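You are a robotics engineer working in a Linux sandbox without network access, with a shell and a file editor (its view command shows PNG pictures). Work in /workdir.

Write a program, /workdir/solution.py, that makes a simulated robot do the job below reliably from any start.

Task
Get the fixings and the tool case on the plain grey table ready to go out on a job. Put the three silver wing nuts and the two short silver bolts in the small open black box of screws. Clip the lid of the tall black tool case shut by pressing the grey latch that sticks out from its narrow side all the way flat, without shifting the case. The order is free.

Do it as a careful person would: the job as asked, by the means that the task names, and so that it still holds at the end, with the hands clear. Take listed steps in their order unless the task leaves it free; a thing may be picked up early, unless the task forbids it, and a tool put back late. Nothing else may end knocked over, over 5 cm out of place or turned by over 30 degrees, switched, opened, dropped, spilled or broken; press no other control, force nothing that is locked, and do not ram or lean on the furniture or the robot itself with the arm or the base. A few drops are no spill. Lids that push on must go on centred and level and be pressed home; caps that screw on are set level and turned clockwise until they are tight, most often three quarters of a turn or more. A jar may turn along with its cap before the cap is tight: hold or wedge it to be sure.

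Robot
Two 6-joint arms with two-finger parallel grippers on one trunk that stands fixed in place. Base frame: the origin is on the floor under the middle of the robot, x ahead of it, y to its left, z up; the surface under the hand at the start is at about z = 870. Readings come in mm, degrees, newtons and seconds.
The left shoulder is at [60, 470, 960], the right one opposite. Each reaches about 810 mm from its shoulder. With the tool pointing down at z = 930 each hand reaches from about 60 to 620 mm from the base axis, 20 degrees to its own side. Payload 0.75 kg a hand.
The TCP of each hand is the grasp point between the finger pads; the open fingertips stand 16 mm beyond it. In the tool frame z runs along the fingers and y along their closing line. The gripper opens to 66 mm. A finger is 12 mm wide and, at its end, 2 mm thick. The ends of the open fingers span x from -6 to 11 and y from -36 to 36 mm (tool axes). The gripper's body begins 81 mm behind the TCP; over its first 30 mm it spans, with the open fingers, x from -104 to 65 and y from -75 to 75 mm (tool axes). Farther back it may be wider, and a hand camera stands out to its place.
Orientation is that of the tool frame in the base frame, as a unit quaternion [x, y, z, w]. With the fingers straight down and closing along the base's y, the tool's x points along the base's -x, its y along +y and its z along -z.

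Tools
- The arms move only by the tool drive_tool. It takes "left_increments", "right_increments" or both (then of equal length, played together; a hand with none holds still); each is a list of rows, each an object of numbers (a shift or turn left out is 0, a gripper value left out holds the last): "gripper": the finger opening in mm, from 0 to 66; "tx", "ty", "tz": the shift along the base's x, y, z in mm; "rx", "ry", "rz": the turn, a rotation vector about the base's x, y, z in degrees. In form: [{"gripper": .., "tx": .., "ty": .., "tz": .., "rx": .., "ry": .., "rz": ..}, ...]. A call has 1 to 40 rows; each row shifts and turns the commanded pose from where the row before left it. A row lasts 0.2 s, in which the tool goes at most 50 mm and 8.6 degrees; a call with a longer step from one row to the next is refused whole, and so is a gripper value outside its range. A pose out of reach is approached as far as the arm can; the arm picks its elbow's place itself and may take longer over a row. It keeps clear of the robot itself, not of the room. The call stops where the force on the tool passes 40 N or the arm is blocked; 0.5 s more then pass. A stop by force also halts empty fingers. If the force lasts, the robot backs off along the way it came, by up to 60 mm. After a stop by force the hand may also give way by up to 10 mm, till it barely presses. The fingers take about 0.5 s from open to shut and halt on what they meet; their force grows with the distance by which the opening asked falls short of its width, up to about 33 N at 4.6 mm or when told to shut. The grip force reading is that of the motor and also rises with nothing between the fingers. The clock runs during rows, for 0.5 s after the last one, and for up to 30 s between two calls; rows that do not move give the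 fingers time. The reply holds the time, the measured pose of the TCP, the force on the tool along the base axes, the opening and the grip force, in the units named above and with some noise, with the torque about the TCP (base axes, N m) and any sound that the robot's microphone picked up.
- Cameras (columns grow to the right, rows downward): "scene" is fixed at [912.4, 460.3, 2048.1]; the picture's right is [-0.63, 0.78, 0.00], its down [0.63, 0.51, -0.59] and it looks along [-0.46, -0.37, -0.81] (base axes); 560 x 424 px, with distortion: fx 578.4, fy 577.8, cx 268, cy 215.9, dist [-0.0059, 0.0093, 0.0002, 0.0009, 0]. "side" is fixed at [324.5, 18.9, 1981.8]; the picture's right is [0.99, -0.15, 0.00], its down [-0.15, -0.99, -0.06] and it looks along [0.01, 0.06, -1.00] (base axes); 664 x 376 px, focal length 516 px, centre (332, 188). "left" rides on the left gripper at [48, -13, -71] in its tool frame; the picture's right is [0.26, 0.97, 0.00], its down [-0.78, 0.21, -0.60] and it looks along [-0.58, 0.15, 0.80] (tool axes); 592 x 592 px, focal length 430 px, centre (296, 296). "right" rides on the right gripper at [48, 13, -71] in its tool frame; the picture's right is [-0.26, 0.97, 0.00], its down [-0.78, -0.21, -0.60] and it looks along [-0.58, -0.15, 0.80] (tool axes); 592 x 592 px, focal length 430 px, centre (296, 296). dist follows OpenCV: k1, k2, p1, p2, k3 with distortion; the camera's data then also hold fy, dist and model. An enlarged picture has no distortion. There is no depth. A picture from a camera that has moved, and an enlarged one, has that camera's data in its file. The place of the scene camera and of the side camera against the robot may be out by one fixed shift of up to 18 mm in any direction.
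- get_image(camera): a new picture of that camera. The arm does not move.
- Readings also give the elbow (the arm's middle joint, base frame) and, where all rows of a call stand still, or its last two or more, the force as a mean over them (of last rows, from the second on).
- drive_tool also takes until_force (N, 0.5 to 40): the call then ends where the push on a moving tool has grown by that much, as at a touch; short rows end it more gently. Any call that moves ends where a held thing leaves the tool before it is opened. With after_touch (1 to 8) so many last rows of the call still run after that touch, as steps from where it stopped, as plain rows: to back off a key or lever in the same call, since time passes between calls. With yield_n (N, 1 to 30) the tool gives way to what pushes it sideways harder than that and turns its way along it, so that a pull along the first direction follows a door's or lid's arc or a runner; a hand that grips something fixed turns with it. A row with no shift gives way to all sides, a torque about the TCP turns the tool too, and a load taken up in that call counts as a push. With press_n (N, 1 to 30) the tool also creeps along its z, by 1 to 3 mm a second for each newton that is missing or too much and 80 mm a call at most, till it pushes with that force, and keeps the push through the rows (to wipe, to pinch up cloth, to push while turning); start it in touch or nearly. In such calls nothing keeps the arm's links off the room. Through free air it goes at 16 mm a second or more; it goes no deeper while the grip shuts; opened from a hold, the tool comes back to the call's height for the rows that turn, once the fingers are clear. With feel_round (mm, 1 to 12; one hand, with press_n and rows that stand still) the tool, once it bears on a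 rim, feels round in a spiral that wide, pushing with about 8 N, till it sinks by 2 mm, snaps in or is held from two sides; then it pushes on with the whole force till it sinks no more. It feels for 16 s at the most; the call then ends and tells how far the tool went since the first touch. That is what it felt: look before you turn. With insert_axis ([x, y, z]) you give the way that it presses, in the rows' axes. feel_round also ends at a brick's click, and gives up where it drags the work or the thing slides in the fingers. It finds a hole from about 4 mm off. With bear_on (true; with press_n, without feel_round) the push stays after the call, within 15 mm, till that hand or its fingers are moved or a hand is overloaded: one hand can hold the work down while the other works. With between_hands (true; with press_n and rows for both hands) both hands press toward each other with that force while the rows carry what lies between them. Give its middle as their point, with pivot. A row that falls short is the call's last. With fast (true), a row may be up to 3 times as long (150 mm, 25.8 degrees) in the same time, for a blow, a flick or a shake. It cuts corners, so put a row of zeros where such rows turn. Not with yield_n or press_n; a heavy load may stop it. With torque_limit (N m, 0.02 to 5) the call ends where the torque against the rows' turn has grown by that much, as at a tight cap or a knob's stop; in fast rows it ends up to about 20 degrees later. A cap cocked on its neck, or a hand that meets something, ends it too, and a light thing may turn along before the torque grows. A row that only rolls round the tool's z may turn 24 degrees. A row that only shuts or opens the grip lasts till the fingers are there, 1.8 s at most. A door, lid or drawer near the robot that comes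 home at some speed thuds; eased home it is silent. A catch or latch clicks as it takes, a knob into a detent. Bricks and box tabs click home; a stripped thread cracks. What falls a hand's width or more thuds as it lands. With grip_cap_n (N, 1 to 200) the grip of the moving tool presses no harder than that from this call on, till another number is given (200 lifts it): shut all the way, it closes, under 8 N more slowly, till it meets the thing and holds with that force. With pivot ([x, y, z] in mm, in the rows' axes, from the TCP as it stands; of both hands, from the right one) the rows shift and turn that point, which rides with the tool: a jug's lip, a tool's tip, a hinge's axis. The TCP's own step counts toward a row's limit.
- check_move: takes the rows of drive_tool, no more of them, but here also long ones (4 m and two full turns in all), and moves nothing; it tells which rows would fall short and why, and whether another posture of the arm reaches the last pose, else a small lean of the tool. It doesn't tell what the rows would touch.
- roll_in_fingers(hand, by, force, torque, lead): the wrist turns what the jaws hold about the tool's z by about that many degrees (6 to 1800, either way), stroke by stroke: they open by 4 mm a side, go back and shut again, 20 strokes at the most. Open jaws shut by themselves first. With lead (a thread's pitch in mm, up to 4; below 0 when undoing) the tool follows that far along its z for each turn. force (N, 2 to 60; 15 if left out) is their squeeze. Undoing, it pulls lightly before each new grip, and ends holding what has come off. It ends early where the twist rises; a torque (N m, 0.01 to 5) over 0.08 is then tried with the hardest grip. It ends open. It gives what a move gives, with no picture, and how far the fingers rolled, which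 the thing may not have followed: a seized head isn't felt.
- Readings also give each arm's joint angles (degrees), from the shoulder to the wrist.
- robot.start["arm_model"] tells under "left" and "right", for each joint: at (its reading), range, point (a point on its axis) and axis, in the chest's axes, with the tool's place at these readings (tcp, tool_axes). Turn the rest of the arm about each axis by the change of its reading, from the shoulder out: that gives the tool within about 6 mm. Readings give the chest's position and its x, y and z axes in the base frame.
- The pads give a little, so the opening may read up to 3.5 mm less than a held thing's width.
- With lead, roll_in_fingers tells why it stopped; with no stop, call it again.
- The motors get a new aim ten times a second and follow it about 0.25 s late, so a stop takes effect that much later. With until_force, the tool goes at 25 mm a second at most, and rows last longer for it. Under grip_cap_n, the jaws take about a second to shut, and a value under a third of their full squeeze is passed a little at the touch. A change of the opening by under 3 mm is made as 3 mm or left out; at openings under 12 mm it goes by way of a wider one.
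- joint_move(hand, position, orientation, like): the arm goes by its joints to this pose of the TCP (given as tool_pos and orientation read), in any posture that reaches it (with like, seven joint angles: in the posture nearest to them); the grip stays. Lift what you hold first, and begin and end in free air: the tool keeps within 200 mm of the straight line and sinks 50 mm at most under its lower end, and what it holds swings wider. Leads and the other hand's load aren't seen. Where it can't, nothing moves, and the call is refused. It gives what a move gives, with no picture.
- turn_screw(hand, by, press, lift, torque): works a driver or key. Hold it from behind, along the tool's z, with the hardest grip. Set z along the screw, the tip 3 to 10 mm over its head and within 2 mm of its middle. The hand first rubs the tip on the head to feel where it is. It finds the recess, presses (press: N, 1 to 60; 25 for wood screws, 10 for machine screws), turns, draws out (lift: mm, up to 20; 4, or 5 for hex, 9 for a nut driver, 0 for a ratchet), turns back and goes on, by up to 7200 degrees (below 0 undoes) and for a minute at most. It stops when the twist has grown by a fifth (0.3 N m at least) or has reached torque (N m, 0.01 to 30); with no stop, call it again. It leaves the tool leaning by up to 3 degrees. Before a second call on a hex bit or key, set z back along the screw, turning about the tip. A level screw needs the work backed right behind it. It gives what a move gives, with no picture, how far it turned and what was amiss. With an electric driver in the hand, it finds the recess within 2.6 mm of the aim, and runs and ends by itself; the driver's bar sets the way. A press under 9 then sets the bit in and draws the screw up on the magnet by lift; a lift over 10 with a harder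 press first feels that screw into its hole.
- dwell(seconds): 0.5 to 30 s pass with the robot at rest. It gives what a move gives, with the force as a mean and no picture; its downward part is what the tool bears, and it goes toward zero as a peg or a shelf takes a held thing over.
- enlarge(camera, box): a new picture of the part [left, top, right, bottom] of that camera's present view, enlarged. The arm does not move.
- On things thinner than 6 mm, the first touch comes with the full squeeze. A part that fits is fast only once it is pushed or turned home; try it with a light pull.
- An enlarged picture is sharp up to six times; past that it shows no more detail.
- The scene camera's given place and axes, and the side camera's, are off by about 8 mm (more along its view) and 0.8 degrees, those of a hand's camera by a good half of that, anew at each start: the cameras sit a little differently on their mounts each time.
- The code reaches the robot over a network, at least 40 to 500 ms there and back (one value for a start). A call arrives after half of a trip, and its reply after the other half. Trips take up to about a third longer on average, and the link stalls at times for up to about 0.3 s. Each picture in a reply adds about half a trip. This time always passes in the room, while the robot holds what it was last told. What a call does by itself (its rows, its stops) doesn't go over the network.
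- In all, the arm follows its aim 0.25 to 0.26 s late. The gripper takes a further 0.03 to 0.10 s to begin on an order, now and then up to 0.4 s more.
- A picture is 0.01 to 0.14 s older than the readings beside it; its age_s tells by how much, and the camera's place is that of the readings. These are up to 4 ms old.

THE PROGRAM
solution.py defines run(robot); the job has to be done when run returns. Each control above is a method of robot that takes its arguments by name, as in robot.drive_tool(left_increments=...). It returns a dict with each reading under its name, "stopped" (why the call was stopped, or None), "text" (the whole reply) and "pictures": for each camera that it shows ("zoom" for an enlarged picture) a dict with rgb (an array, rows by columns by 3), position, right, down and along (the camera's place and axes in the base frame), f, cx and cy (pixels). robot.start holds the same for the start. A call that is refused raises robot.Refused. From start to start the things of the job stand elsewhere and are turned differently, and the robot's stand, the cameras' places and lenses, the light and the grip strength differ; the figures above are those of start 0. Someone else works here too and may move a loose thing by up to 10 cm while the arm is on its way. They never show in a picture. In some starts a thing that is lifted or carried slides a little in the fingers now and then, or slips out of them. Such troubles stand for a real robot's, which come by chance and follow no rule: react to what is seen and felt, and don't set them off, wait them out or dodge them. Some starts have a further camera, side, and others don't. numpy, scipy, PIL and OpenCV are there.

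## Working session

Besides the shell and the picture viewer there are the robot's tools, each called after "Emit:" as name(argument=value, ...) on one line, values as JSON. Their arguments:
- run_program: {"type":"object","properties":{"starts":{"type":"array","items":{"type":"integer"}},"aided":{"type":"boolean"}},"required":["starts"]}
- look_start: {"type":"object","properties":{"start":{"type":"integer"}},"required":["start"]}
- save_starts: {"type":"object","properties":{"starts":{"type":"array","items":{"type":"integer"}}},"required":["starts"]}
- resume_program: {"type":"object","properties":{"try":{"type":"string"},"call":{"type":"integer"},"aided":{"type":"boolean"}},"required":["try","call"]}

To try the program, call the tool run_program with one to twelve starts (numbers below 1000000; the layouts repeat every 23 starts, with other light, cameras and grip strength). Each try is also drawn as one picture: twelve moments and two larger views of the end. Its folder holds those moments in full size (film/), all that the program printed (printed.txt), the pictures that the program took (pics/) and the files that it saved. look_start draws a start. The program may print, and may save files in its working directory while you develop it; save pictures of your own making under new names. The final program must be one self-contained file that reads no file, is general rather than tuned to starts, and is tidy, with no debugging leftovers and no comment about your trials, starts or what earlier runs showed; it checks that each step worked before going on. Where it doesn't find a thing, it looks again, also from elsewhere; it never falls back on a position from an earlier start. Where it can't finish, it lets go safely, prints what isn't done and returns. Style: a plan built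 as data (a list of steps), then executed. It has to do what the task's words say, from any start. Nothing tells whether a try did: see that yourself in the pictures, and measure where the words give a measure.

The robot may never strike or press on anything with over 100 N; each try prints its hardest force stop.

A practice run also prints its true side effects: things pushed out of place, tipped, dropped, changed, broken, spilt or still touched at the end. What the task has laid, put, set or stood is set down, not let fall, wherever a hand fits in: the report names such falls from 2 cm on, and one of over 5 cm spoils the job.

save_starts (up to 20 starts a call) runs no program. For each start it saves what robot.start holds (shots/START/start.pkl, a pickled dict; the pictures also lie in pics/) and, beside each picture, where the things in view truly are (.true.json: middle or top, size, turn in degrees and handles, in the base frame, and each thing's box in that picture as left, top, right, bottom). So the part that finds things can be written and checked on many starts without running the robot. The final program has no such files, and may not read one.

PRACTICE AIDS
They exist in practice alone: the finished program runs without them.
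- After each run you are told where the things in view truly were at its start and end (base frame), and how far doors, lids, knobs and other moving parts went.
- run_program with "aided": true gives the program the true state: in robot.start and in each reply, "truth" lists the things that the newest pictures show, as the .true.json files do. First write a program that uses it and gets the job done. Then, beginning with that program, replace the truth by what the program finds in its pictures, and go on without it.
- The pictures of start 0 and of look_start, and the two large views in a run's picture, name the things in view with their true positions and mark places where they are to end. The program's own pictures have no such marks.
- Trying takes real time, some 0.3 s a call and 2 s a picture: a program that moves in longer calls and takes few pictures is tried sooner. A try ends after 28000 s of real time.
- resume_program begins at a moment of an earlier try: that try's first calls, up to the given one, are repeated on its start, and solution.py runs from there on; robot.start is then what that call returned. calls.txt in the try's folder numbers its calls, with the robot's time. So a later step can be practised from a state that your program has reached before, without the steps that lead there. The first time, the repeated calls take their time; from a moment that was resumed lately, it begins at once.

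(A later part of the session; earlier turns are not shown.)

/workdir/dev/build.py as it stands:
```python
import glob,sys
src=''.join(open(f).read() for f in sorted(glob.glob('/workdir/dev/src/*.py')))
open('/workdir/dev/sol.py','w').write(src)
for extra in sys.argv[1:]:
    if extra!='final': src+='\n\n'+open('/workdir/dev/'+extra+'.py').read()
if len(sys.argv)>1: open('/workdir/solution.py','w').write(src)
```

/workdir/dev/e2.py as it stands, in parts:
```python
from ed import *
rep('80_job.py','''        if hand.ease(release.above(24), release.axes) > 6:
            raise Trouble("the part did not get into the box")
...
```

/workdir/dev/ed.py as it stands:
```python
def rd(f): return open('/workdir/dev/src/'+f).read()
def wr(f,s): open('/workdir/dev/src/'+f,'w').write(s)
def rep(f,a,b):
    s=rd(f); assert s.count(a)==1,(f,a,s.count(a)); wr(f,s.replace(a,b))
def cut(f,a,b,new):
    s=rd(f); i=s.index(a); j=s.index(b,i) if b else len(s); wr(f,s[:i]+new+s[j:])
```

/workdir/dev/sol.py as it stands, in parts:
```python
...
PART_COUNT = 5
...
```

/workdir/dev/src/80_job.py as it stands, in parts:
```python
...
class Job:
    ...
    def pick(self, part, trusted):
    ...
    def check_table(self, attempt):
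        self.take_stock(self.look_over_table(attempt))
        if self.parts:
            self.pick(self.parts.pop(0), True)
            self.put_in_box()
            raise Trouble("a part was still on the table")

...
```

```bash
cd /workdir/dev; cat brief.sh; cat trace.py exp_full.py; ./brief.sh 035_start470 0 62
```

```text
#!/bin/bash
# brief.sh RUN [from-pattern] : compact view of dbg.txt
grep -v -e "w 6[56]\.[0-9]" /workdir/runs/$1/dbg.txt | sed -n "/${2:-STEP put}/,/${3:-STEP draw}/p" | sed -e "s/ \[.stops so far.*//" -e 's/stopped in row \([0-9]*\).*/STOP\1/' -e "s/{'until_force': 24.0}/UF/" -e "s/ get_image {'camera': 'left'}/ IMG/" | awk '/IMG/{img=img" "$1;next} {if(img!=""){print "img"img; img=""} print}' | cut -c1-${W:-190}
def ang(a): return 'h%4.0f t%3.0f l%3.0f'%(bearing(a[:,1])/DEG-90,wrap(np.arctan2(-a[2,0],-(a[2,2]**2+a[2,1]**2)**.5)*-1+np.pi)/DEG,np.arctan2(a[2,1],-a[2,2])/DEG)
def short(x):
    if isinstance(x,Approach): return 'way %s %s'%(x.tip,ang(x.axes))
    if isinstance(x,Part): return '%s%s y%.0f s%.2f'%('N' if x.upright_nut else 'B',x.foot[:2],x.yaw/DEG,x.score)
    if isinstance(x,Case): return 'case %s y%.1f o%.1f'%(x.foot,x.yaw/DEG,x.opening/DEG)
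    if isinstance(x,Thing): return 'thing %s y%.1f'%(x.foot[:2],x.yaw/DEG)
    if isinstance(x,list): return '['+', '.join(short(y) for y in x)+']'
    return str(x)
def traced(f,name):
    def g(*a,**k):
        try: r=f(*a,**k)
        except Trouble as e: say('!!',name,e); raise
        say('>>',name,short(r)); return r
    return g
for _n in ('spot_case','measure_latch','find_box','refine_box','find_parts','plan_grasp','plan_release','table_rise'): globals()[_n]=traced(globals()[_n],_n)
def moved(f,name):
    def g(s,tip,axes,*a,**k):
        r=f(s,tip,axes,*a,**k); say('   ',name,tip,'err',s.tip-tip,'' if r is None else 'short %.1f'%r); return r
    return g
Hand.go=moved(Hand.go,'go'); Hand.ease=moved(Hand.ease,'ease')
_look=Hand.look
def look(s):
    v=_look(s); note('cal',(s.offsets.copy(),s.mount_error.copy())); return v
Hand.look=look
def stepped(step):
    f=step.action
    def g(job,attempt):
        say('== STEP',step.what,attempt)
        try: return f(job,attempt)
        except Exception as e: say("== TROUBLE",e,"" if isinstance(e,Trouble) else traceback.format_exc()); print('T:',step.what[:14],attempt,str(e)[:60]); raise
    step.action=g
for _s in PLAN: stepped(_s)
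_run=run
def run(robot):
    try: _run(Proxy(robot))
    except Exception: say(traceback.format_exc()); print('EXC',traceback.format_exc()[-300:])
    finally: save()
== STEP find the tool case 0
  1 get_image {'camera': 'scene'}
>> spot_case case [ 441.1 -280.8  870. ] y81.8 o80.0
== STEP move the idle hand aside 0
== STEP survey the table 0
img 5 7 9 11 13 15 17 19 21 23
>> table_rise 1.1867477112688043
>> refine_box thing [444.9 131. ] y103.5
>> find_box thing [444.9 131. ] y103.5
>> find_parts [N[472.9 258.9] y108 s0.89, N[290.9  81.9] y8 s0.83, N[416.9 -65.1] y80 s0.68, B[267.2  41.7] y174 s0.66, B[297.8 160.9] y10 s0.50, B[501.8 391.9] y90 s0.42, B[577.7 399.5] y85
== STEP swing the latch most of the way 0
  24 l t70 9  [512.5, -7.0, 1073.6] F [4.4, -1.8, 4.6] w 0.0 25.0  
  25 l t72 8  [511.4, -57.8, 1074.5] F [-16.9, 15.9, -2.0] w 0.0 24.8  
    go [ 516.   -71.5 1071.2] err [ 0.5 -0.7  0.6] 
  26 l t78 29  [459.1, -74.1, 1073.1] F [-10.6, 17.3, 0.3] w 0.0 24.5  
  27 l t80 5  [450.8, -81.2, 1072.7] F [-10.0, 16.1, 0.3] w 0.0 25.4  
  28 l t82 9  [449.0, -25.8, 1073.0] F [14.4, -16.2, -2.3] w 0.0 25.3  
    go [ 459.1  -36.  1070. ] err [-4.8 -4.7  0.6] 
img 30 32
>> measure_latch case [ 428.  -303.1  871.2] y86.9 o26.0
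== STEP press the latch flat 0
  33 l t93 9  [498.7, -49.0, 1073.4] F [4.4, -1.8, 5.0] w 0.0 25.1  
  34 l t96 9  [469.3, -81.2, 1073.9] F [0.4, -0.2, -5.6] w 0.0 25.2  
    go [ 472.3  -95.7 1071.2] err [ 0.8 -0.4  0.1] 
  35 l t99 15  [445.9, -108.1, 1072.8] F [-11.8, 19.7, -0.9] w 0.0 24.8  
  36 l t101 5  [437.4, -114.6, 1073.4] F [-10.6, 18.2, 0.9] w 0.0 24.9  
  37 l t103 9  [470.1, -74.5, 1071.5] F [16.3, -18.0, -1.3] w 0.0 25.1  
    go [ 482.2  -85.8 1070.8] err [-8.4 -3.8 -1.8] 
img 39 41
>> measure_latch case [ 414.5 -305.5  871.2] y86.9 o0.0
== STEP put part 1 of 5 in the box 0
>> plan_grasp way [267.6  41.7 872.1] h-186 t -9 l  0
  42 l t114 18  [250.7, 42.7, 970.9] F [8.0, -19.6, 1.0] w 29.9 0.1  
  43 l t116 6  [251.7, 45.9, 948.7] F [1.0, -3.9, 7.2] w 29.9 0.0  
    go [257.5  42.7 936.1] err [-0.6  1.5 -0.2] 
img 44
>> find_parts [N[291.2  80.7] y6 s0.87, B[267.3  39.4] y-8 s0.59]
  45 l t119 11  [258.9, 43.1, 911.8] F [1.4, -5.5, 5.4] w 29.9 0.0  
    go [263.3  39.8 900.1] err [ 1.   1.3 -1.1] 
  46 l t121 6  [258.3, 41.5, 902.7] F [1.9, -3.4, 7.2] w 29.9 0.1  
  47 l t123 6  [263.3, 42.3, 893.2] F [1.0, -4.4, 5.6] w 29.9 0.1  
  48 l t125 6  [261.1, 41.7, 884.0] F [1.5, -4.4, 6.4] w 29.9 0.0  
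    ease [267.9  39.3 871.1] err [-1.4  0.1  0. ] short 0.2
  49 l t126 4  [261.3, 41.7, 883.8] F [-3.3, 2.3, 10.2] w 30.2 0.7  
  50 l t128 4  [261.3, 41.6, 883.7] F [-7.7, 11.8, 12.0] w 30.2 1.4  
    ease [268.4  39.3 868.1] err [-1.6  0.   2.7] short 3.2
  51 l t129 1  [262.8, 41.9, 883.9] F [-3.5, 6.7, 0.0] w 29.9 0.1  
  52 l t130 2 {'grip_cap_n': 200.0} [263.6, 42.0, 884.2] F [-3.8, 7.4, -0.2] w 4.7 33.1  
  53 l t133 11  [248.2, 43.5, 963.7] F [0.4, 1.6, -8.9] w 4.7 33.1  
    go [254.2  43.  957.1] err [-1.  -1.2 -6.2] 
>> plan_release way [449.7 110.8 886.1] h -76 t  5 l  0
  54 l t137 18  [448.9, 115.9, 985.7] F [-20.7, 17.9, -9.0] w 4.7 33.2  
  55 l t140 10  [449.3, 116.0, 958.9] F [21.8, -19.6, 4.2] w 4.7 33.4  
    go [448.5 115.9 946.1] err [ 0.6  0.6 -0.5] 
img 56
>> refine_box thing [446.  131.8] y103.6
  57 l t142 8  [450.7, 116.1, 944.5] F [0.5, -2.2, 5.1] w 4.7 33.1  
    ease [449.9 115.6 932.1] err [ 0.6  0.8 -0.9] short -0.9
  58 l t144 6  [449.9, 114.6, 932.2] F [-2.4, 2.6, 3.3] w 4.7 32.8  
  59 l t146 6  [450.4, 112.4, 923.1] F [4.7, -3.1, 5.2] w 4.7 32.7  
  60 l t148 4  [450.9, 113.4, 921.4] F [4.0, -3.9, 5.2] w 4.7 32.5  
    ease [450.4 113.5 908.1] err [ 0.4  0.1 -0.1] short -0.0
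  61 l t149 6  [450.1, 110.7, 911.9] F [4.2, -3.4, 6.2] w 4.7 33.2  
  62 l t152 7  [450.7, 112.8, 898.5] F [3.7, -4.2, 6.0] w 4.7 32.9  
    ease [450.9 111.7 886.1] err [-0.1  1.4 -1. ] short -0.9
  63 l t153 2  [450.7, 112.9, 897.6] F [1.7, -2.1, 6.1] w 13.7 0.0  
  64 l t155 10  [450.9, 113.9, 925.1] F [-1.0, 1.0, -9.4] w 13.7 0.0  
    go [450.3 113.9 912.1] err [ 0.4  0.3 -0.4] 
  65 l t157 2 {'grip_cap_n': 200.0} [451.2, 113.6, 926.5] F [4.4, -3.4, -6.6] w 0.0 25.6  
  66 l t159 8  [448.9, 119.2, 983.2] F [-0.9, 0.3, -9.6] w 0.0 25.3  
    go [448.  118.  971.1] err [ 0.7  1.8 -1.2] 
img 67
>> refine_box thing [445.3 131.8] y103.7
== STEP put part 2 of 5 in the box 0
>> plan_grasp way [297.8 160.9 871.2] h-170 t  0 l  0
  68 l t163 15  [294.1, 160.3, 969.6] F [11.4, -14.5, 2.2] w 29.9 0.1  
  69 l t165 5  [295.7, 162.4, 949.3] F [0.0, 0.4, 3.8] w 29.9 0.0  
    go [297.8 160.9 935.2] err [1.1 0.5 0.7] 
img 70
>> find_parts [B[298.5 160.4] y8 s0.63]
  71 l t168 11  [293.8, 161.6, 912.3] F [0.9, -0.6, 6.6] w 29.9 0.1  
    go [298.5 160.4 899.2] err [-1.4 -0.2 -0.5] 
  72 l t170 6  [293.4, 161.4, 904.3] F [2.3, -1.6, 6.0] w 29.9 0.1  
  73 l t172 6  [294.1, 162.9, 892.3] F [-0.5, -0.4, 5.7] w 29.9 0.2  
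  74 l t174 6  [296.0, 160.4, 884.4] F [3.3, -5.7, 14.0] w 29.5 0.0  
    ease [298.5 160.4 870.2] err [ 1.2 -1.4  0.6] short 0.5
  75 l t175 1  [295.5, 161.2, 884.9] F [-0.5, 0.5, -3.5] w 29.9 0.1  
  76 l t176 2 {'grip_cap_n': 200.0} [295.5, 160.8, 885.0] F [0.4, -1.9, 0.1] w 4.7 32.9  
  77 l t179 11  [293.2, 162.4, 971.2] F [-1.2, -0.7, -10.5] w 4.7 33.0  
    go [297.8 160.9 956.2] err [-1.5  0.4  1.6] 
>> plan_release way [445.7 127.8 890.3] h-166 t  0 l  7
  78 l t181 8  [441.0, 139.2, 986.7] F [-16.3, 12.3, -4.5] w 4.7 32.9  
  79 l t184 7  [440.8, 136.0, 964.6] F [2.8, -1.9, 6.2] w 4.7 32.6  
    go [443.9 134.9 950.3] err [ 0.5 -1.4  1.3] 
img 80
>> refine_box thing [444.8 130.6] y103.4
  81 l t185 5  [439.8, 136.0, 956.7] F [3.1, -2.3, 6.6] w 4.7 33.0  
  82 l t187 5  [439.8, 134.8, 949.4] F [0.7, 0.1, 5.4] w 4.7 33.2  
    ease [444.2 132.9 936.3] err [-0.8 -0.5  0.1] short 0.0
  83 l t189 7  [440.1, 133.4, 936.2] F [-2.1, 1.2, 4.2] w 4.7 33.1  
  84 l t191 6  [442.8, 134.3, 925.2] F [-1.7, 2.2, 4.0] w 4.7 32.8  
    ease [444.9 130.  912.3] err [ 1.8  1.9 -0.1] short -0.1
  85 l t193 6  [441.5, 130.0, 914.7] F [-2.4, 1.6, 3.6] w 4.7 33.1  
  86 l t195 6  [441.8, 130.8, 904.8] F [3.9, -3.4, 6.0] w 4.7 32.9  
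  87 l t196 4  [442.1, 131.3, 903.4] F [-15.3, 13.5, -2.1] w 4.7 33.1  
    ease [445.5 127.4 890.3] err [0.5 1.4 0. ] short 0.3
  88 l t197 2  [442.8, 132.2, 903.3] F [-14.3, 12.7, -1.4] w 13.7 0.1  
  89 l t200 10  [440.5, 132.6, 927.9] F [-1.0, 1.6, -9.0] w 13.7 0.0  
    go [444.8 130.5 916.3] err [-0.5 -0.6 -1.4] 
  90 l t201 2 {'grip_cap_n': 200.0} [440.7, 132.2, 929.7] F [-2.9, 1.3, -8.7] w 0.0 26.2  
  91 l t204 8  [440.5, 140.2, 987.1] F [-1.0, 1.0, -9.5] w 0.0 25.6  
    go [443.2 137.9 975.3] err [ 0.7  0.1 -1.2] 
img 92
>> refine_box thing [444.5 130.3] y103.2
== STEP put part 3 of 5 in the box 0
>> plan_grasp way [501.8 391.6 871.8] h -90 t  6 l  0
  93 l t207 13  [498.7, 400.0, 971.6] F [21.3, -3.0, 2.7] w 29.9 0.1  
  94 l t209 6  [501.0, 395.7, 948.9] F [3.9, -0.7, 6.7] w 29.9 0.1  
    go [501.8 398.3 935.8] err [ 0.3 -2.1 -0.4] 
img 95
>> find_parts [B[497.3 352. ] y72 s0.44]
== TROUBLE the part is no longer where it was seen 
  96 l t212 6  [500.5, 400.8, 970.1] F [-1.0, -0.4, -9.9] w 29.9 0.0  
    go [501.9 400.5 956.8] err [-0.4  0.6 -0.2] 
== STEP put part 3 of 5 in the box 1
img 98 100 102 104 106 108 110 112
>> refine_box thing [445.5 131.8] y103.7
>> find_box thing [445.5 131.8] y103.7
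>> find_parts [N[472.6 259. ] y108 s0.85, N[290.6  82. ] y8 s0.82, N[416.6 -65. ] y82 s0.72, B[503.5 381.6] y88 s0.39, B[584.5  73.1] y42 s0.34, B[ 663.9 -159.4] y177 s0.28]
>> plan_grasp way [472.7 258.8 871.5] h -72 t  3 l  0
  113 l t250 15  [473.1, 262.3, 970.6] F [4.3, -2.4, 6.9] w 34.9 0.1  
  114 l t252 5  [471.0, 261.5, 947.0] F [4.4, -2.2, 6.5] w 34.9 0.1  
    go [471.6 262.  935.5] err [-0.5  0.5 -1.9] 
>> find_parts [N[473.1 259.5] y108 s0.84, B[501.6 220. ] y91 s0.35]
  116 l t255 9  [471.7, 258.7, 914.2] F [3.2, -2.2, 6.6] w 34.9 0.1  
    go [472.7 260.7 899.5] err [-0.8 -1.3  1.2] 
  117 l t257 6  [471.9, 258.7, 904.2] F [2.3, -0.8, 5.9] w 34.9 0.1  
  118 l t258 6  [472.0, 259.4, 894.4] F [3.0, -2.3, 6.3] w 34.9 0.0  
  119 l t260 6  [473.2, 259.1, 885.9] F [4.5, -2.2, 12.3] w 34.6 0.2  
    ease [473.2 259.3 870.5] err [0.5 0.6 1.9] short 1.8
  120 l t261 1  [473.0, 259.0, 886.0] F [-4.1, 2.0, -1.4] w 34.9 0.1  
  121 l t262 2 {'grip_cap_n': 200.0} [473.1, 258.9, 886.2] F [-2.0, 2.7, 0.1] w 11.5 33.2  
  122 l t265 10  [472.1, 261.5, 968.3] F [-2.0, 0.6, -9.7] w 11.5 32.9  
    go [471.3 263.  956.5] err [ 0.6 -0.6 -1.6] 
>> plan_release way [443.2 149.8 893.3] h-166 t -5 l  0
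  123 l t269 16  [430.6, 149.5, 991.9] F [-13.2, 12.4, -4.6] w 11.5 33.2  
  124 l t272 9  [434.3, 147.0, 965.4] F [3.9, -3.1, 7.2] w 11.5 32.9  
    go [438.1 148.5 953.3] err [ 0.6 -1.8 -0.9] 
img 125
>> refine_box thing [445.1 130.7] y103.3
  126 l t274 7  [434.5, 148.1, 952.1] F [3.8, -2.2, 5.3] w 11.5 33.4  
    ease [438.9 147.7 939.3] err [ 0.2  0.2 -0.1] short -0.2
  127 l t276 6  [436.0, 148.4, 941.0] F [1.5, -2.9, 6.9] w 11.5 33.3  
  128 l t278 7  [437.9, 151.4, 928.5] F [3.1, -3.0, 6.6] w 11.5 32.9  
    ease [441.  148.2 915.3] err [1.7 2.9 0.2] short 0.1
  129 l t280 6  [437.2, 149.3, 917.2] F [3.7, -2.5, 5.4] w 11.5 33.5  
  130 l t282 6  [437.7, 149.4, 906.6] F [3.1, -3.2, 5.9] w 11.5 33.3  
    ease [442.8 148.7 893.3] err [-0.3  0.3  0.3] short 0.3
  131 l t283 2  [437.8, 149.5, 906.1] F [2.3, -1.7, 6.6] w 19.4 0.1  
  132 l t286 10  [433.9, 145.2, 931.8] F [-1.6, 1.5, -8.8] w 19.4 0.0  
    go [440.6 148.2 919.3] err [-2.2 -3.3 -0.5] 
  133 l t287 2 {'grip_cap_n': 200.0} [434.0, 145.1, 932.1] F [-0.9, 0.9, -9.2] w 0.0 26.3  
  134 l t289 8  [432.4, 148.7, 991.4] F [-1.7, 0.5, -9.0] w 0.0 26.1  
    go [436.  148.  978.3] err [0.7 0.7 0.2] 
img 135
>> refine_box thing [444.7 130.8] y103.1
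== STEP put part 4 of 5 in the box 0
>> plan_grasp way [290.6  82.  871.2] h-172 t  0 l  0
  136 l t292 9  [289.0, 83.3, 969.4] F [11.3, -18.7, 2.6] w 34.9 0.0  
  137 l t294 6  [287.5, 83.3, 949.7] F [1.9, -2.6, 6.2] w 34.9 0.0  
    go [290.6  82.  935.2] err [-0.3  0.3  1.2] 
img 138
>> find_parts [N[292.1  81.5] y8 s0.95]
  139 l t297 11  [288.8, 83.9, 912.1] F [2.0, -4.4, 6.4] w 34.9 0.1  
    go [292.1  81.5 899.2] err [-0.1  1.2 -0.5] 
  140 l t299 6  [289.1, 83.0, 903.6] F [1.9, -4.2, 6.7] w 34.9 0.0  
  141 l t301 6  [289.2, 83.0, 891.3] F [2.8, -2.7, 6.5] w 34.9 0.0  
  142 l t302 5  [288.8, 83.9, 884.1] F [-2.3, 3.9, 6.2] w 34.9 0.1  
    ease [292.1  81.5 870.2] err [-0.2  0.9  0.4] short 0.4
  143 l t304 4  [288.6, 83.5, 883.9] F [-1.6, 4.6, 10.6] w 34.6 0.1  
  144 l t305 4  [288.7, 83.1, 884.3] F [-5.9, 8.4, 13.4] w 35.3 0.7  
    ease [292.1  81.5 867.2] err [-0.2  0.1  3.6] short 3.5
  145 l t306 1  [288.3, 82.9, 884.4] F [-6.1, 12.8, -1.9] w 34.9 0.1  
  146 l t308 2 {'grip_cap_n': 200.0} [288.2, 82.1, 884.5] F [-4.1, 5.9, 1.3] w 11.5 33.1  
  147 l t310 11  [287.6, 84.7, 963.8] F [-0.9, 0.7, -9.4] w 11.5 33.2  
    go [290.6  82.  956.2] err [-0.2  1.9 -5.7] 
>> plan_release way [450.5 111.1 890.6] h-166 t  0 l  7
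  148 l t313 10  [444.0, 120.7, 988.8] F [-19.8, 15.8, -8.1] w 11.5 32.9  
  149 l t316 9  [446.1, 121.4, 963.4] F [4.1, -1.9, 6.6] w 11.5 33.1  
    go [448.8 118.3 950.6] err [ 0.9  0.7 -0.2] 
img 150
>> refine_box thing [444.6 131.7] y102.7
  151 l t318 5  [444.0, 119.4, 956.2] F [3.1, -1.6, 6.1] w 11.5 32.9  
  152 l t319 5  [446.4, 119.9, 949.7] F [4.6, -2.3, 5.4] w 11.5 33.3  
    ease [448.3 116.6 936.6] err [1.8 1.1 0.1] short 0.4
  153 l t321 7  [445.2, 118.2, 938.7] F [3.5, -2.4, 5.8] w 11.5 32.7  
  154 l t323 7  [445.3, 116.2, 926.3] F [4.1, -2.0, 6.0] w 11.5 32.9  
    ease [449.  113.7 912.6] err [ 0.1 -0.1  0.7] short 0.6
  155 l t325 6  [446.2, 115.1, 912.8] F [4.3, -2.1, 6.2] w 11.5 32.5  
  156 l t327 6  [445.1, 113.3, 904.4] F [2.8, -2.3, 5.7] w 11.5 32.5  
    ease [449.6 111.1 890.6] err [-0.7 -0.3  0.7] short 0.7
  157 l t328 2  [444.6, 112.8, 903.0] F [3.1, -1.9, 5.4] w 19.4 0.1  
  158 l t331 10  [446.7, 119.3, 930.5] F [1.1, -2.8, -7.5] w 19.4 0.0  
    go [448.8 114.2 916.6] err [1.6 2.8 0.8] 
  159 l t332 2 {'grip_cap_n': 200.0} [447.5, 119.6, 932.4] F [7.8, -7.6, -3.0] w 0.0 25.5  
  160 l t334 8  [444.3, 121.7, 985.9] F [-1.2, 0.5, -8.6] w 0.0 25.5  
    go [448.1 121.3 975.6] err [-0.5 -1.8 -2.7] 
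img 161
>> refine_box thing [444.2 130.8] y103.2
== STEP put part 5 of 5 in the box 0
>> plan_grasp way [416.6 -65.7 874.7] h -88 t 36 l  0
  162 l t338 14  [413.7, 4.2, 973.0] F [17.5, -15.5, 1.9] w 34.9 0.0  
  163 l t340 7  [414.3, -11.2, 947.9] F [-13.5, 16.0, -1.5] w 34.9 0.1  
    go [415.  -19.2 938.7] err [-0.4 -0.2 -2.1] 
img 164
>> find_parts [N[417.6 -63. ] y80 s0.47, B[418.5 -84.1] y87 s0.33]
  165 l t343 11  [415.8, -33.1, 915.4] F [-15.3, 17.7, 0.6] w 34.9 0.0  
    go [416.9 -43.4 902.7] err [-0.8  1.9  1.4] 
  166 l t346 7  [416.8, -40.9, 904.3] F [-14.5, 18.0, 0.3] w 34.9 0.0  
  167 l t347 6  [416.3, -48.4, 894.6] F [-15.1, 18.1, 0.0] w 34.9 0.1  
  168 l t349 7  [418.3, -56.3, 886.0] F [-15.7, 19.8, 0.7] w 34.9 0.0  
    ease [417.7 -64.4 873.7] err [ 1.2 -0.3  1. ] short 0.6
  169 l t351 5  [417.3, -57.5, 886.1] F [-15.0, 20.1, 4.1] w 34.9 0.0  
  170 l t353 5  [419.1, -59.8, 886.0] F [-15.2, 19.8, 5.6] w 34.9 0.1  
    ease [417.7 -66.6 870.7] err [ 1.8 -1.7  4.1] short 3.3
  171 l t354 5  [420.1, -60.5, 885.6] F [0.1, 5.5, 14.1] w 34.6 0.2  
    ease [417.8 -68.8 867.7] err [ 2.9 -0.4  6.7] short 7.2
  172 l t355 1  [419.8, -60.3, 885.9] F [-8.8, 11.7, -0.1] w 35.3 0.8  
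  173 l t356 2 {'grip_cap_n': 200.0} [418.9, -60.7, 886.0] F [1.2, 0.5, 5.3] w 11.5 33.2  
  174 l t359 12  [409.3, 6.4, 956.0] F [16.4, -18.6, -1.4] w 11.5 33.3  
    go [414.5  -4.  959.7] err [ -5.1   2.4 -15.2] 
  175 l t361 5  [416.2, 5.4, 971.3] F [1.0, -1.5, -8.5] w 11.5 33.2  
    go [414.5  -4.  959.7] err [2.  1.2 0.3] 
>> plan_release way [445.8 130.3 899.9] h -76 t  5 l  0
  176 l t364 8  [444.1, 136.8, 1001.9] F [-2.6, 1.3, -9.5] w 11.5 32.6  
  177 l t366 10  [443.3, 131.9, 971.3] F [3.5, -3.3, 6.5] w 11.5 33.2  
    go [444.6 135.4 959.9] err [-1.6 -3.2 -1.9] 
img 178
>> refine_box thing [445.6 132. ] y103.5
  179 l t369 7  [448.3, 135.9, 959.6] F [4.1, -3.7, 6.9] w 11.5 33.2  
    ease [445.  134.4 945.9] err [3.2 2.1 0.4] short -0.5
  180 l t371 7  [445.9, 134.5, 947.1] F [4.9, -3.6, 6.6] w 11.5 33.2  
  181 l t373 7  [445.1, 130.2, 935.6] F [3.8, -2.3, 6.4] w 11.5 32.6  
    ease [445.5 132.4 921.9] err [-0.4 -1.9  0.4] short -0.0
  182 l t374 6  [444.1, 129.9, 924.2] F [4.4, -2.8, 6.7] w 11.5 33.2  
  183 l t376 6  [447.1, 132.7, 911.6] F [-0.9, 0.5, 4.7] w 11.5 33.2  
    ease [446.  130.5 899.9] err [ 1.1  2.5 -1.7] short -1.7
  184 l t378 2  [447.0, 133.2, 910.0] F [-6.2, 5.4, 0.7] w 19.4 0.1  
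  185 l t380 10  [445.7, 131.4, 942.8] F [-1.1, 2.0, -9.6] w 19.4 0.1  
    go [445.4 132.7 925.9] err [ 0.2 -1.1  3.6] 
  186 l t382 2 {'grip_cap_n': 200.0} [446.1, 130.9, 946.3] F [9.4, -6.9, -3.7] w 0.0 25.9  
  187 l t384 8  [445.0, 137.9, 995.1] F [-4.2, 1.7, -9.6] w 0.0 25.6  
    go [444.1 137.6 984.9] err [ 0.4  1.  -3.1] 
img 188
>> refine_box thing [445.4 132. ] y103.5
== STEP see that no part is left on the table 0
img 190 192 194 196 198 200 202 204
>> refine_box thing [445.6 131.6] y103.6
>> find_box thing [445.6 131.6] y103.6
>> find_parts [B[502.7 383.6] y88 s0.49, B[587.   74.1] y31 s0.37, B[534.  383.3] y65 s0.30]
>> plan_grasp way [502.7 383.4 871.5] h  88 t -3 l  0
  205 l t426 23  [502.2, 391.0, 968.1] F [2.0, -0.9, 5.0] w 29.9 0.1  
  206 l t427 5  [501.7, 391.2, 949.5] F [4.6, -0.2, 7.1] w 29.9 0.0  
    go [502.8 386.7 935.5] err [-0.1 -0.3  0.9] 
img 207
>> find_parts [B[541.1 361.1] y-7 s0.32]
  208 l t431 11  [502.3, 389.3, 925.3] F [5.1, 0.5, 23.1] w 28.4 0.0  
    go [502.7 384.9 899.5] err [ 1.1 -0.4 12.7] 
  209 l t433 7  [502.9, 388.8, 924.9] F [-14.3, 6.2, 31.9] w 27.7 0.1  
    ease [502.7 383.3 870.5] err [ 1.9  0.6 41.3] short 41.3
== TROUBLE the fingers did not get down to the table 
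  210 l t435 8  [499.0, 393.4, 951.6] F [-7.3, 0.6, -7.0] w 29.9 0.0  
    go [502.8 387.8 956.5] err [ -3.4   1.  -18.1] 
  211 l t437 5  [500.4, 391.9, 961.5] F [-1.8, -1.0, -9.7] w 29.9 0.0  
    go [502.8 387.8 956.5] err [-1.8 -0.7 -8.1] 
== STEP see that no part is left on the table 1
img 213 215 217 219 221 223 225 227
>> refine_box thing [445.4 131.6] y103.7
>> find_box thing [445.4 131.6] y103.7
>> find_parts [B[586.8  75.2] y25 s0.41, B[503.  383.7] y90 s0.41, B[625.9  11.6] y156 s0.28, B[533.7 382.4] y62 s0.25]
== STEP draw the hand back 0
```

View /workdir/runs/035_start470/film.png

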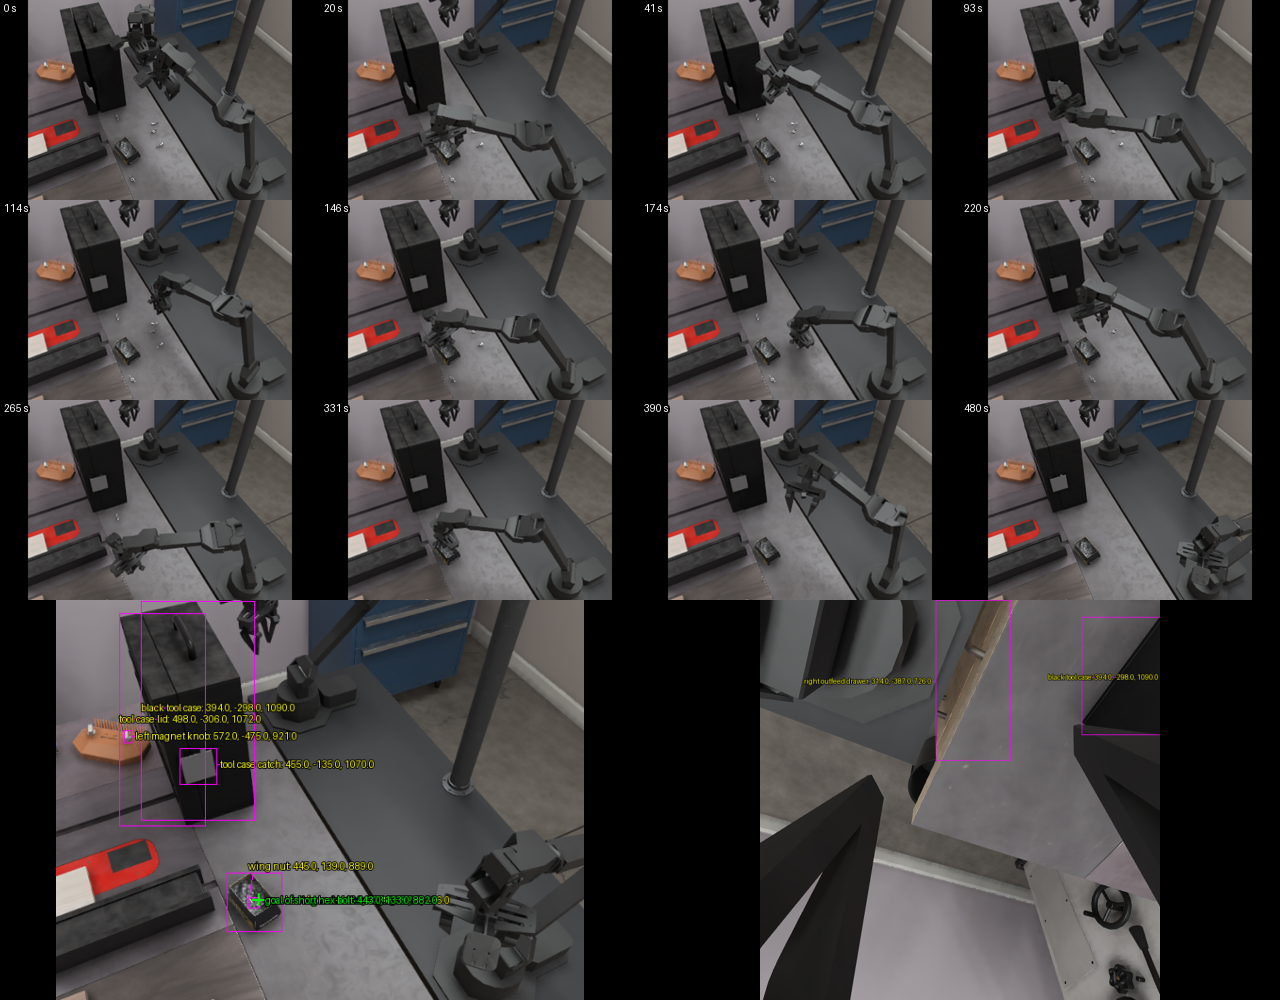

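```bash
cd /workdir/dev; python3 - <<'E'
from ed import *
rep('80_job.py','''            self.pick(self.parts.pop(0), True)
''','''            self.pick(self.parts.pop(0), self.stowed < PART_COUNT)
''')
E
W=150 ./brief.sh 035_start458 "STEP put" "STEP draw" | grep -e STEP -e find_parts -e plan_release -e grip_cap | cut -c1-170; W=170 ./brief.sh 035_start440 "STEP put part 5" "STEP see" | grep -v -e ' go ' -e ease | head -40
```

```text
== STEP put part 1 of 5 in the box 0
>> find_parts [B[314.5  87.2] y173 s0.63]
  51 l t123 2 {'grip_cap_n': 200.0} [315.7, 95.1, 884.9] F [-0.4, 0.4, 0.7] w 4.7 32.8  
>> plan_release way [511.8 185.9 884. ] h -92 t  5 l  7
  64 l t149 2 {'grip_cap_n': 200.0} [509.1, 194.4, 925.8] F [5.2, -4.1, -5.7] w 0.0 26.2  
== STEP put part 2 of 5 in the box 0
>> find_parts [B[346.8 207.4] y10 s0.59]
  75 l t168 2 {'grip_cap_n': 200.0} [347.2, 216.7, 885.3] F [4.9, -5.4, 0.7] w 4.7 32.8  
>> plan_release way [493.2 189.7 890.4] h -93 t  0 l  7
  88 l t192 2 {'grip_cap_n': 200.0} [489.9, 194.4, 934.0] F [-2.3, 1.7, -9.2] w 0.0 26.1  
== STEP put part 3 of 5 in the box 0
>> find_parts [N[409.6 306.8] y20 s0.91]
  101 l t214 2 {'grip_cap_n': 200.0} [406.7, 316.2, 885.7] F [0.2, 0.4, -0.4] w 11.5 32.9  
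>> plan_release way [471.8 188.5 891.7] h  87 t -5 l  0
  113 l t243 2 {'grip_cap_n': 200.0} [474.0, 205.0, 931.4] F [4.8, -3.4, -5.8] w 0.0 26.2  
== STEP put part 4 of 5 in the box 0
>> find_parts [N[531.6  63.8] y60 s0.86, B[579.4  75.4] y78 s0.47, B[566.1  83.6] y5 s0.45, B[545.5  23.9] y90 s0.30, B[545.9 102.9] y87 s0.27]
  126 l t266 2 {'grip_cap_n': 200.0} [534.7, 73.1, 892.1] F [3.3, -5.4, 0.8] w 11.5 32.8  
>> plan_release way [509.2 188.  906.3] h  88 t -5 l -7
  138 l t291 2 {'grip_cap_n': 200.0} [505.0, 205.9, 946.2] F [5.0, -3.1, -6.4] w 0.0 22.5  
== STEP put part 5 of 5 in the box 0
>> find_parts [N[429.1  67.8] y52 s0.89]
  150 l t311 2 {'grip_cap_n': 200.0} [434.6, 81.7, 884.8] F [-15.8, 13.7, -0.9] w 11.8 32.6  
>> plan_release way [491.7 189.8 896.8] h  -3 t  5 l  0
  163 l t337 2 {'grip_cap_n': 200.0} [492.6, 200.5, 938.8] F [1.3, 0.1, -7.8] w 0.0 26.0  
== STEP see that no part is left on the table 0
>> find_parts [B[ 689.  -116.3] y-2 s0.88, B[ 674. -114.] y167 s0.51, B[675.5 108.2] y146 s0.45, B[553.8  84.4] y111 s0.37, B[555.2 427.9] y96 s0.36, 
== STEP draw the hand back 0
== STEP put part 5 of 5 in the box 0
>> plan_grasp way [490.6 -79.6 874. ] h -30 t 39 l  0
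  141 l t293 24  [425.1, -40.9, 972.4] F [3.9, -5.7, 6.5] w 50.4 0.0  
  142 l t294 6  [440.4, -49.4, 956.4] F [-13.8, 20.8, -1.7] w 50.4 0.1  
img 143
>> find_parts [N[484.7 -75.9] y44 s0.88]
  144 l t298 13  [465.6, -64.5, 915.7] F [-14.9, 23.0, -0.3] w 50.4 0.1  
  145 l t300 6  [473.6, -66.2, 906.8] F [-16.0, 24.8, -0.7] w 50.4 0.1  
  146 l t302 7  [479.3, -72.8, 897.3] F [-17.4, 27.2, -1.1] w 50.4 0.1  
  147 l t304 6  [485.8, -76.2, 890.5] F [-18.8, 27.1, 1.4] w 50.4 0.1  
  148 l t305 4  [487.5, -75.6, 890.3] F [-17.4, 26.0, 0.4] w 50.6 0.6  
  149 l t307 5  [487.7, -76.9, 890.1] F [-4.7, 6.7, 6.7] w 50.4 0.1  
  150 l t308 5  [489.3, -78.6, 890.3] F [-14.3, 22.0, 5.9] w 50.2 0.1  
  151 l t310 5  [489.8, -80.0, 890.1] F [-19.6, 26.6, 10.2] w 50.6 0.5  
  152 l t312 5  [490.4, -80.5, 889.9] F [-17.5, 23.1, 15.4] w 50.8 1.0  
  153 l t312 1  [490.2, -80.1, 890.1] F [-15.4, 22.9, 3.5] w 50.4 0.5  
  154 l t317 2 {'grip_cap_n': 8.0} [490.6, -80.1, 890.1] F [-5.1, 6.8, 6.1] w 0.0 10.4  
== TROUBLE the part is not in the fingers 
  155 l t320 13  [423.5, -34.4, 947.5] F [13.5, -22.0, -1.9] w 0.0 9.8  
  156 l t322 6  [425.5, -41.5, 975.2] F [0.5, 0.9, -8.3] w 0.0 10.5  
== STEP put part 5 of 5 in the box 1
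img 158 160 162 164 166 168 170 172
>> refine_box thing [422.   37.6] y108.0
>> find_box thing [422.   37.6] y108.0
>> find_parts [N[421.7 -73.2] y54 s0.68, B[ 692.6 -157.4] y-1 s0.57, B[549.9 394.9] y97 s0.38, B[628.5  66.5] y95 s0.38, B[550.7 126.8] y93 s0.32, B[573.1 397.4] y122 s0.
>> plan_grasp way [421.6 -73.  875.2] h  87 t-21 l -9
  173 l t364 22  [411.8, -27.6, 974.7] F [-17.4, 20.4, -4.0] w 35.1 0.1  
  174 l t366 5  [411.6, -38.4, 950.9] F [-3.3, 4.9, 3.4] w 35.1 0.0  
img 175
>> find_parts [N[421.2 -73.2] y54 s0.91]
  176 l t369 11  [418.3, -52.1, 920.2] F [-9.5, 14.4, 0.1] w 35.1 0.0  
  177 l t371 6  [417.0, -56.8, 907.8] F [-18.4, 24.6, -3.2] w 35.1 0.1  
  178 l t373 6  [423.6, -60.6, 900.3] F [-8.6, 13.2, 2.1] w 35.1 0.1  
  179 l t375 7  [421.0, -61.8, 889.6] F [-7.0, 12.4, 7.7] w 35.1 0.1  
  180 l t376 4  [422.5, -63.1, 889.9] F [-17.8, 26.3, 1.6] w 35.3 0.6  
  181 l t378 5  [424.1, -66.5, 889.8] F [-1.4, 4.9, 9.2] w 35.1 0.5  
  182 l t379 5  [423.3, -66.1, 889.3] F [11.2, -13.6, 12.1] w 33.4 0.1  
  183 l t380 1  [423.5, -65.9, 889.3] F [21.9, -27.5, 8.0] w 33.8 0.0  
  184 l t381 2 {'grip_cap_n': 200.0} [419.7, -66.0, 887.9] F [5.6, -7.7, 3.0] w 12.0 20.3  
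  185 l t384 11  [410.8, -25.8, 960.8] F [18.4, -24.5, 1.6] w 12.0 20.2  
```

View /workdir/runs/035_start458/film.png

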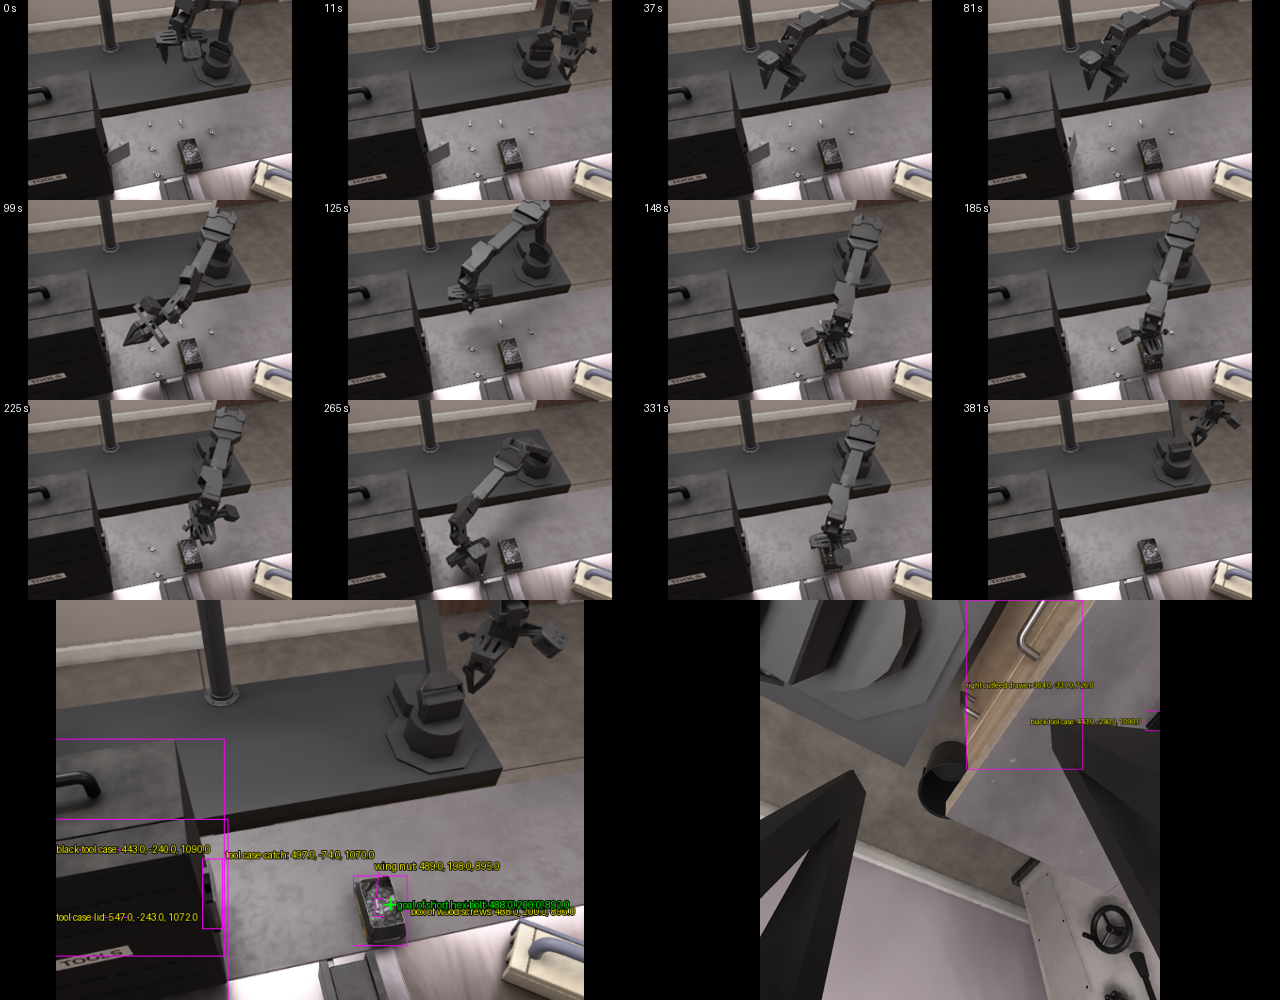

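```bash
cd /workdir/dev; cp -r src src_035; python3 build.py final; python3 t_unused.py; wc -l ../solution.py; grep -n -i -e "open(" -e "pickle" -e "truth" -e "debug" -e "start [0-9]" -e "trial" ../solution.py; grep -n "print(" ../solution.py; python3 -c "
import sys; sys.path.insert(0,'/workdir'); import solution; print(len(solution.PLAN))"; rm -rf /workdir/__pycache__
```

```text
unused def run
[] 1350
1349 ../solution.py
1346:            print(f"Not done: {step.what} ({amiss}).")
1348:                print("Not begun:", "; ".join(later.what for later in PLAN[number + 1:]))
12
```

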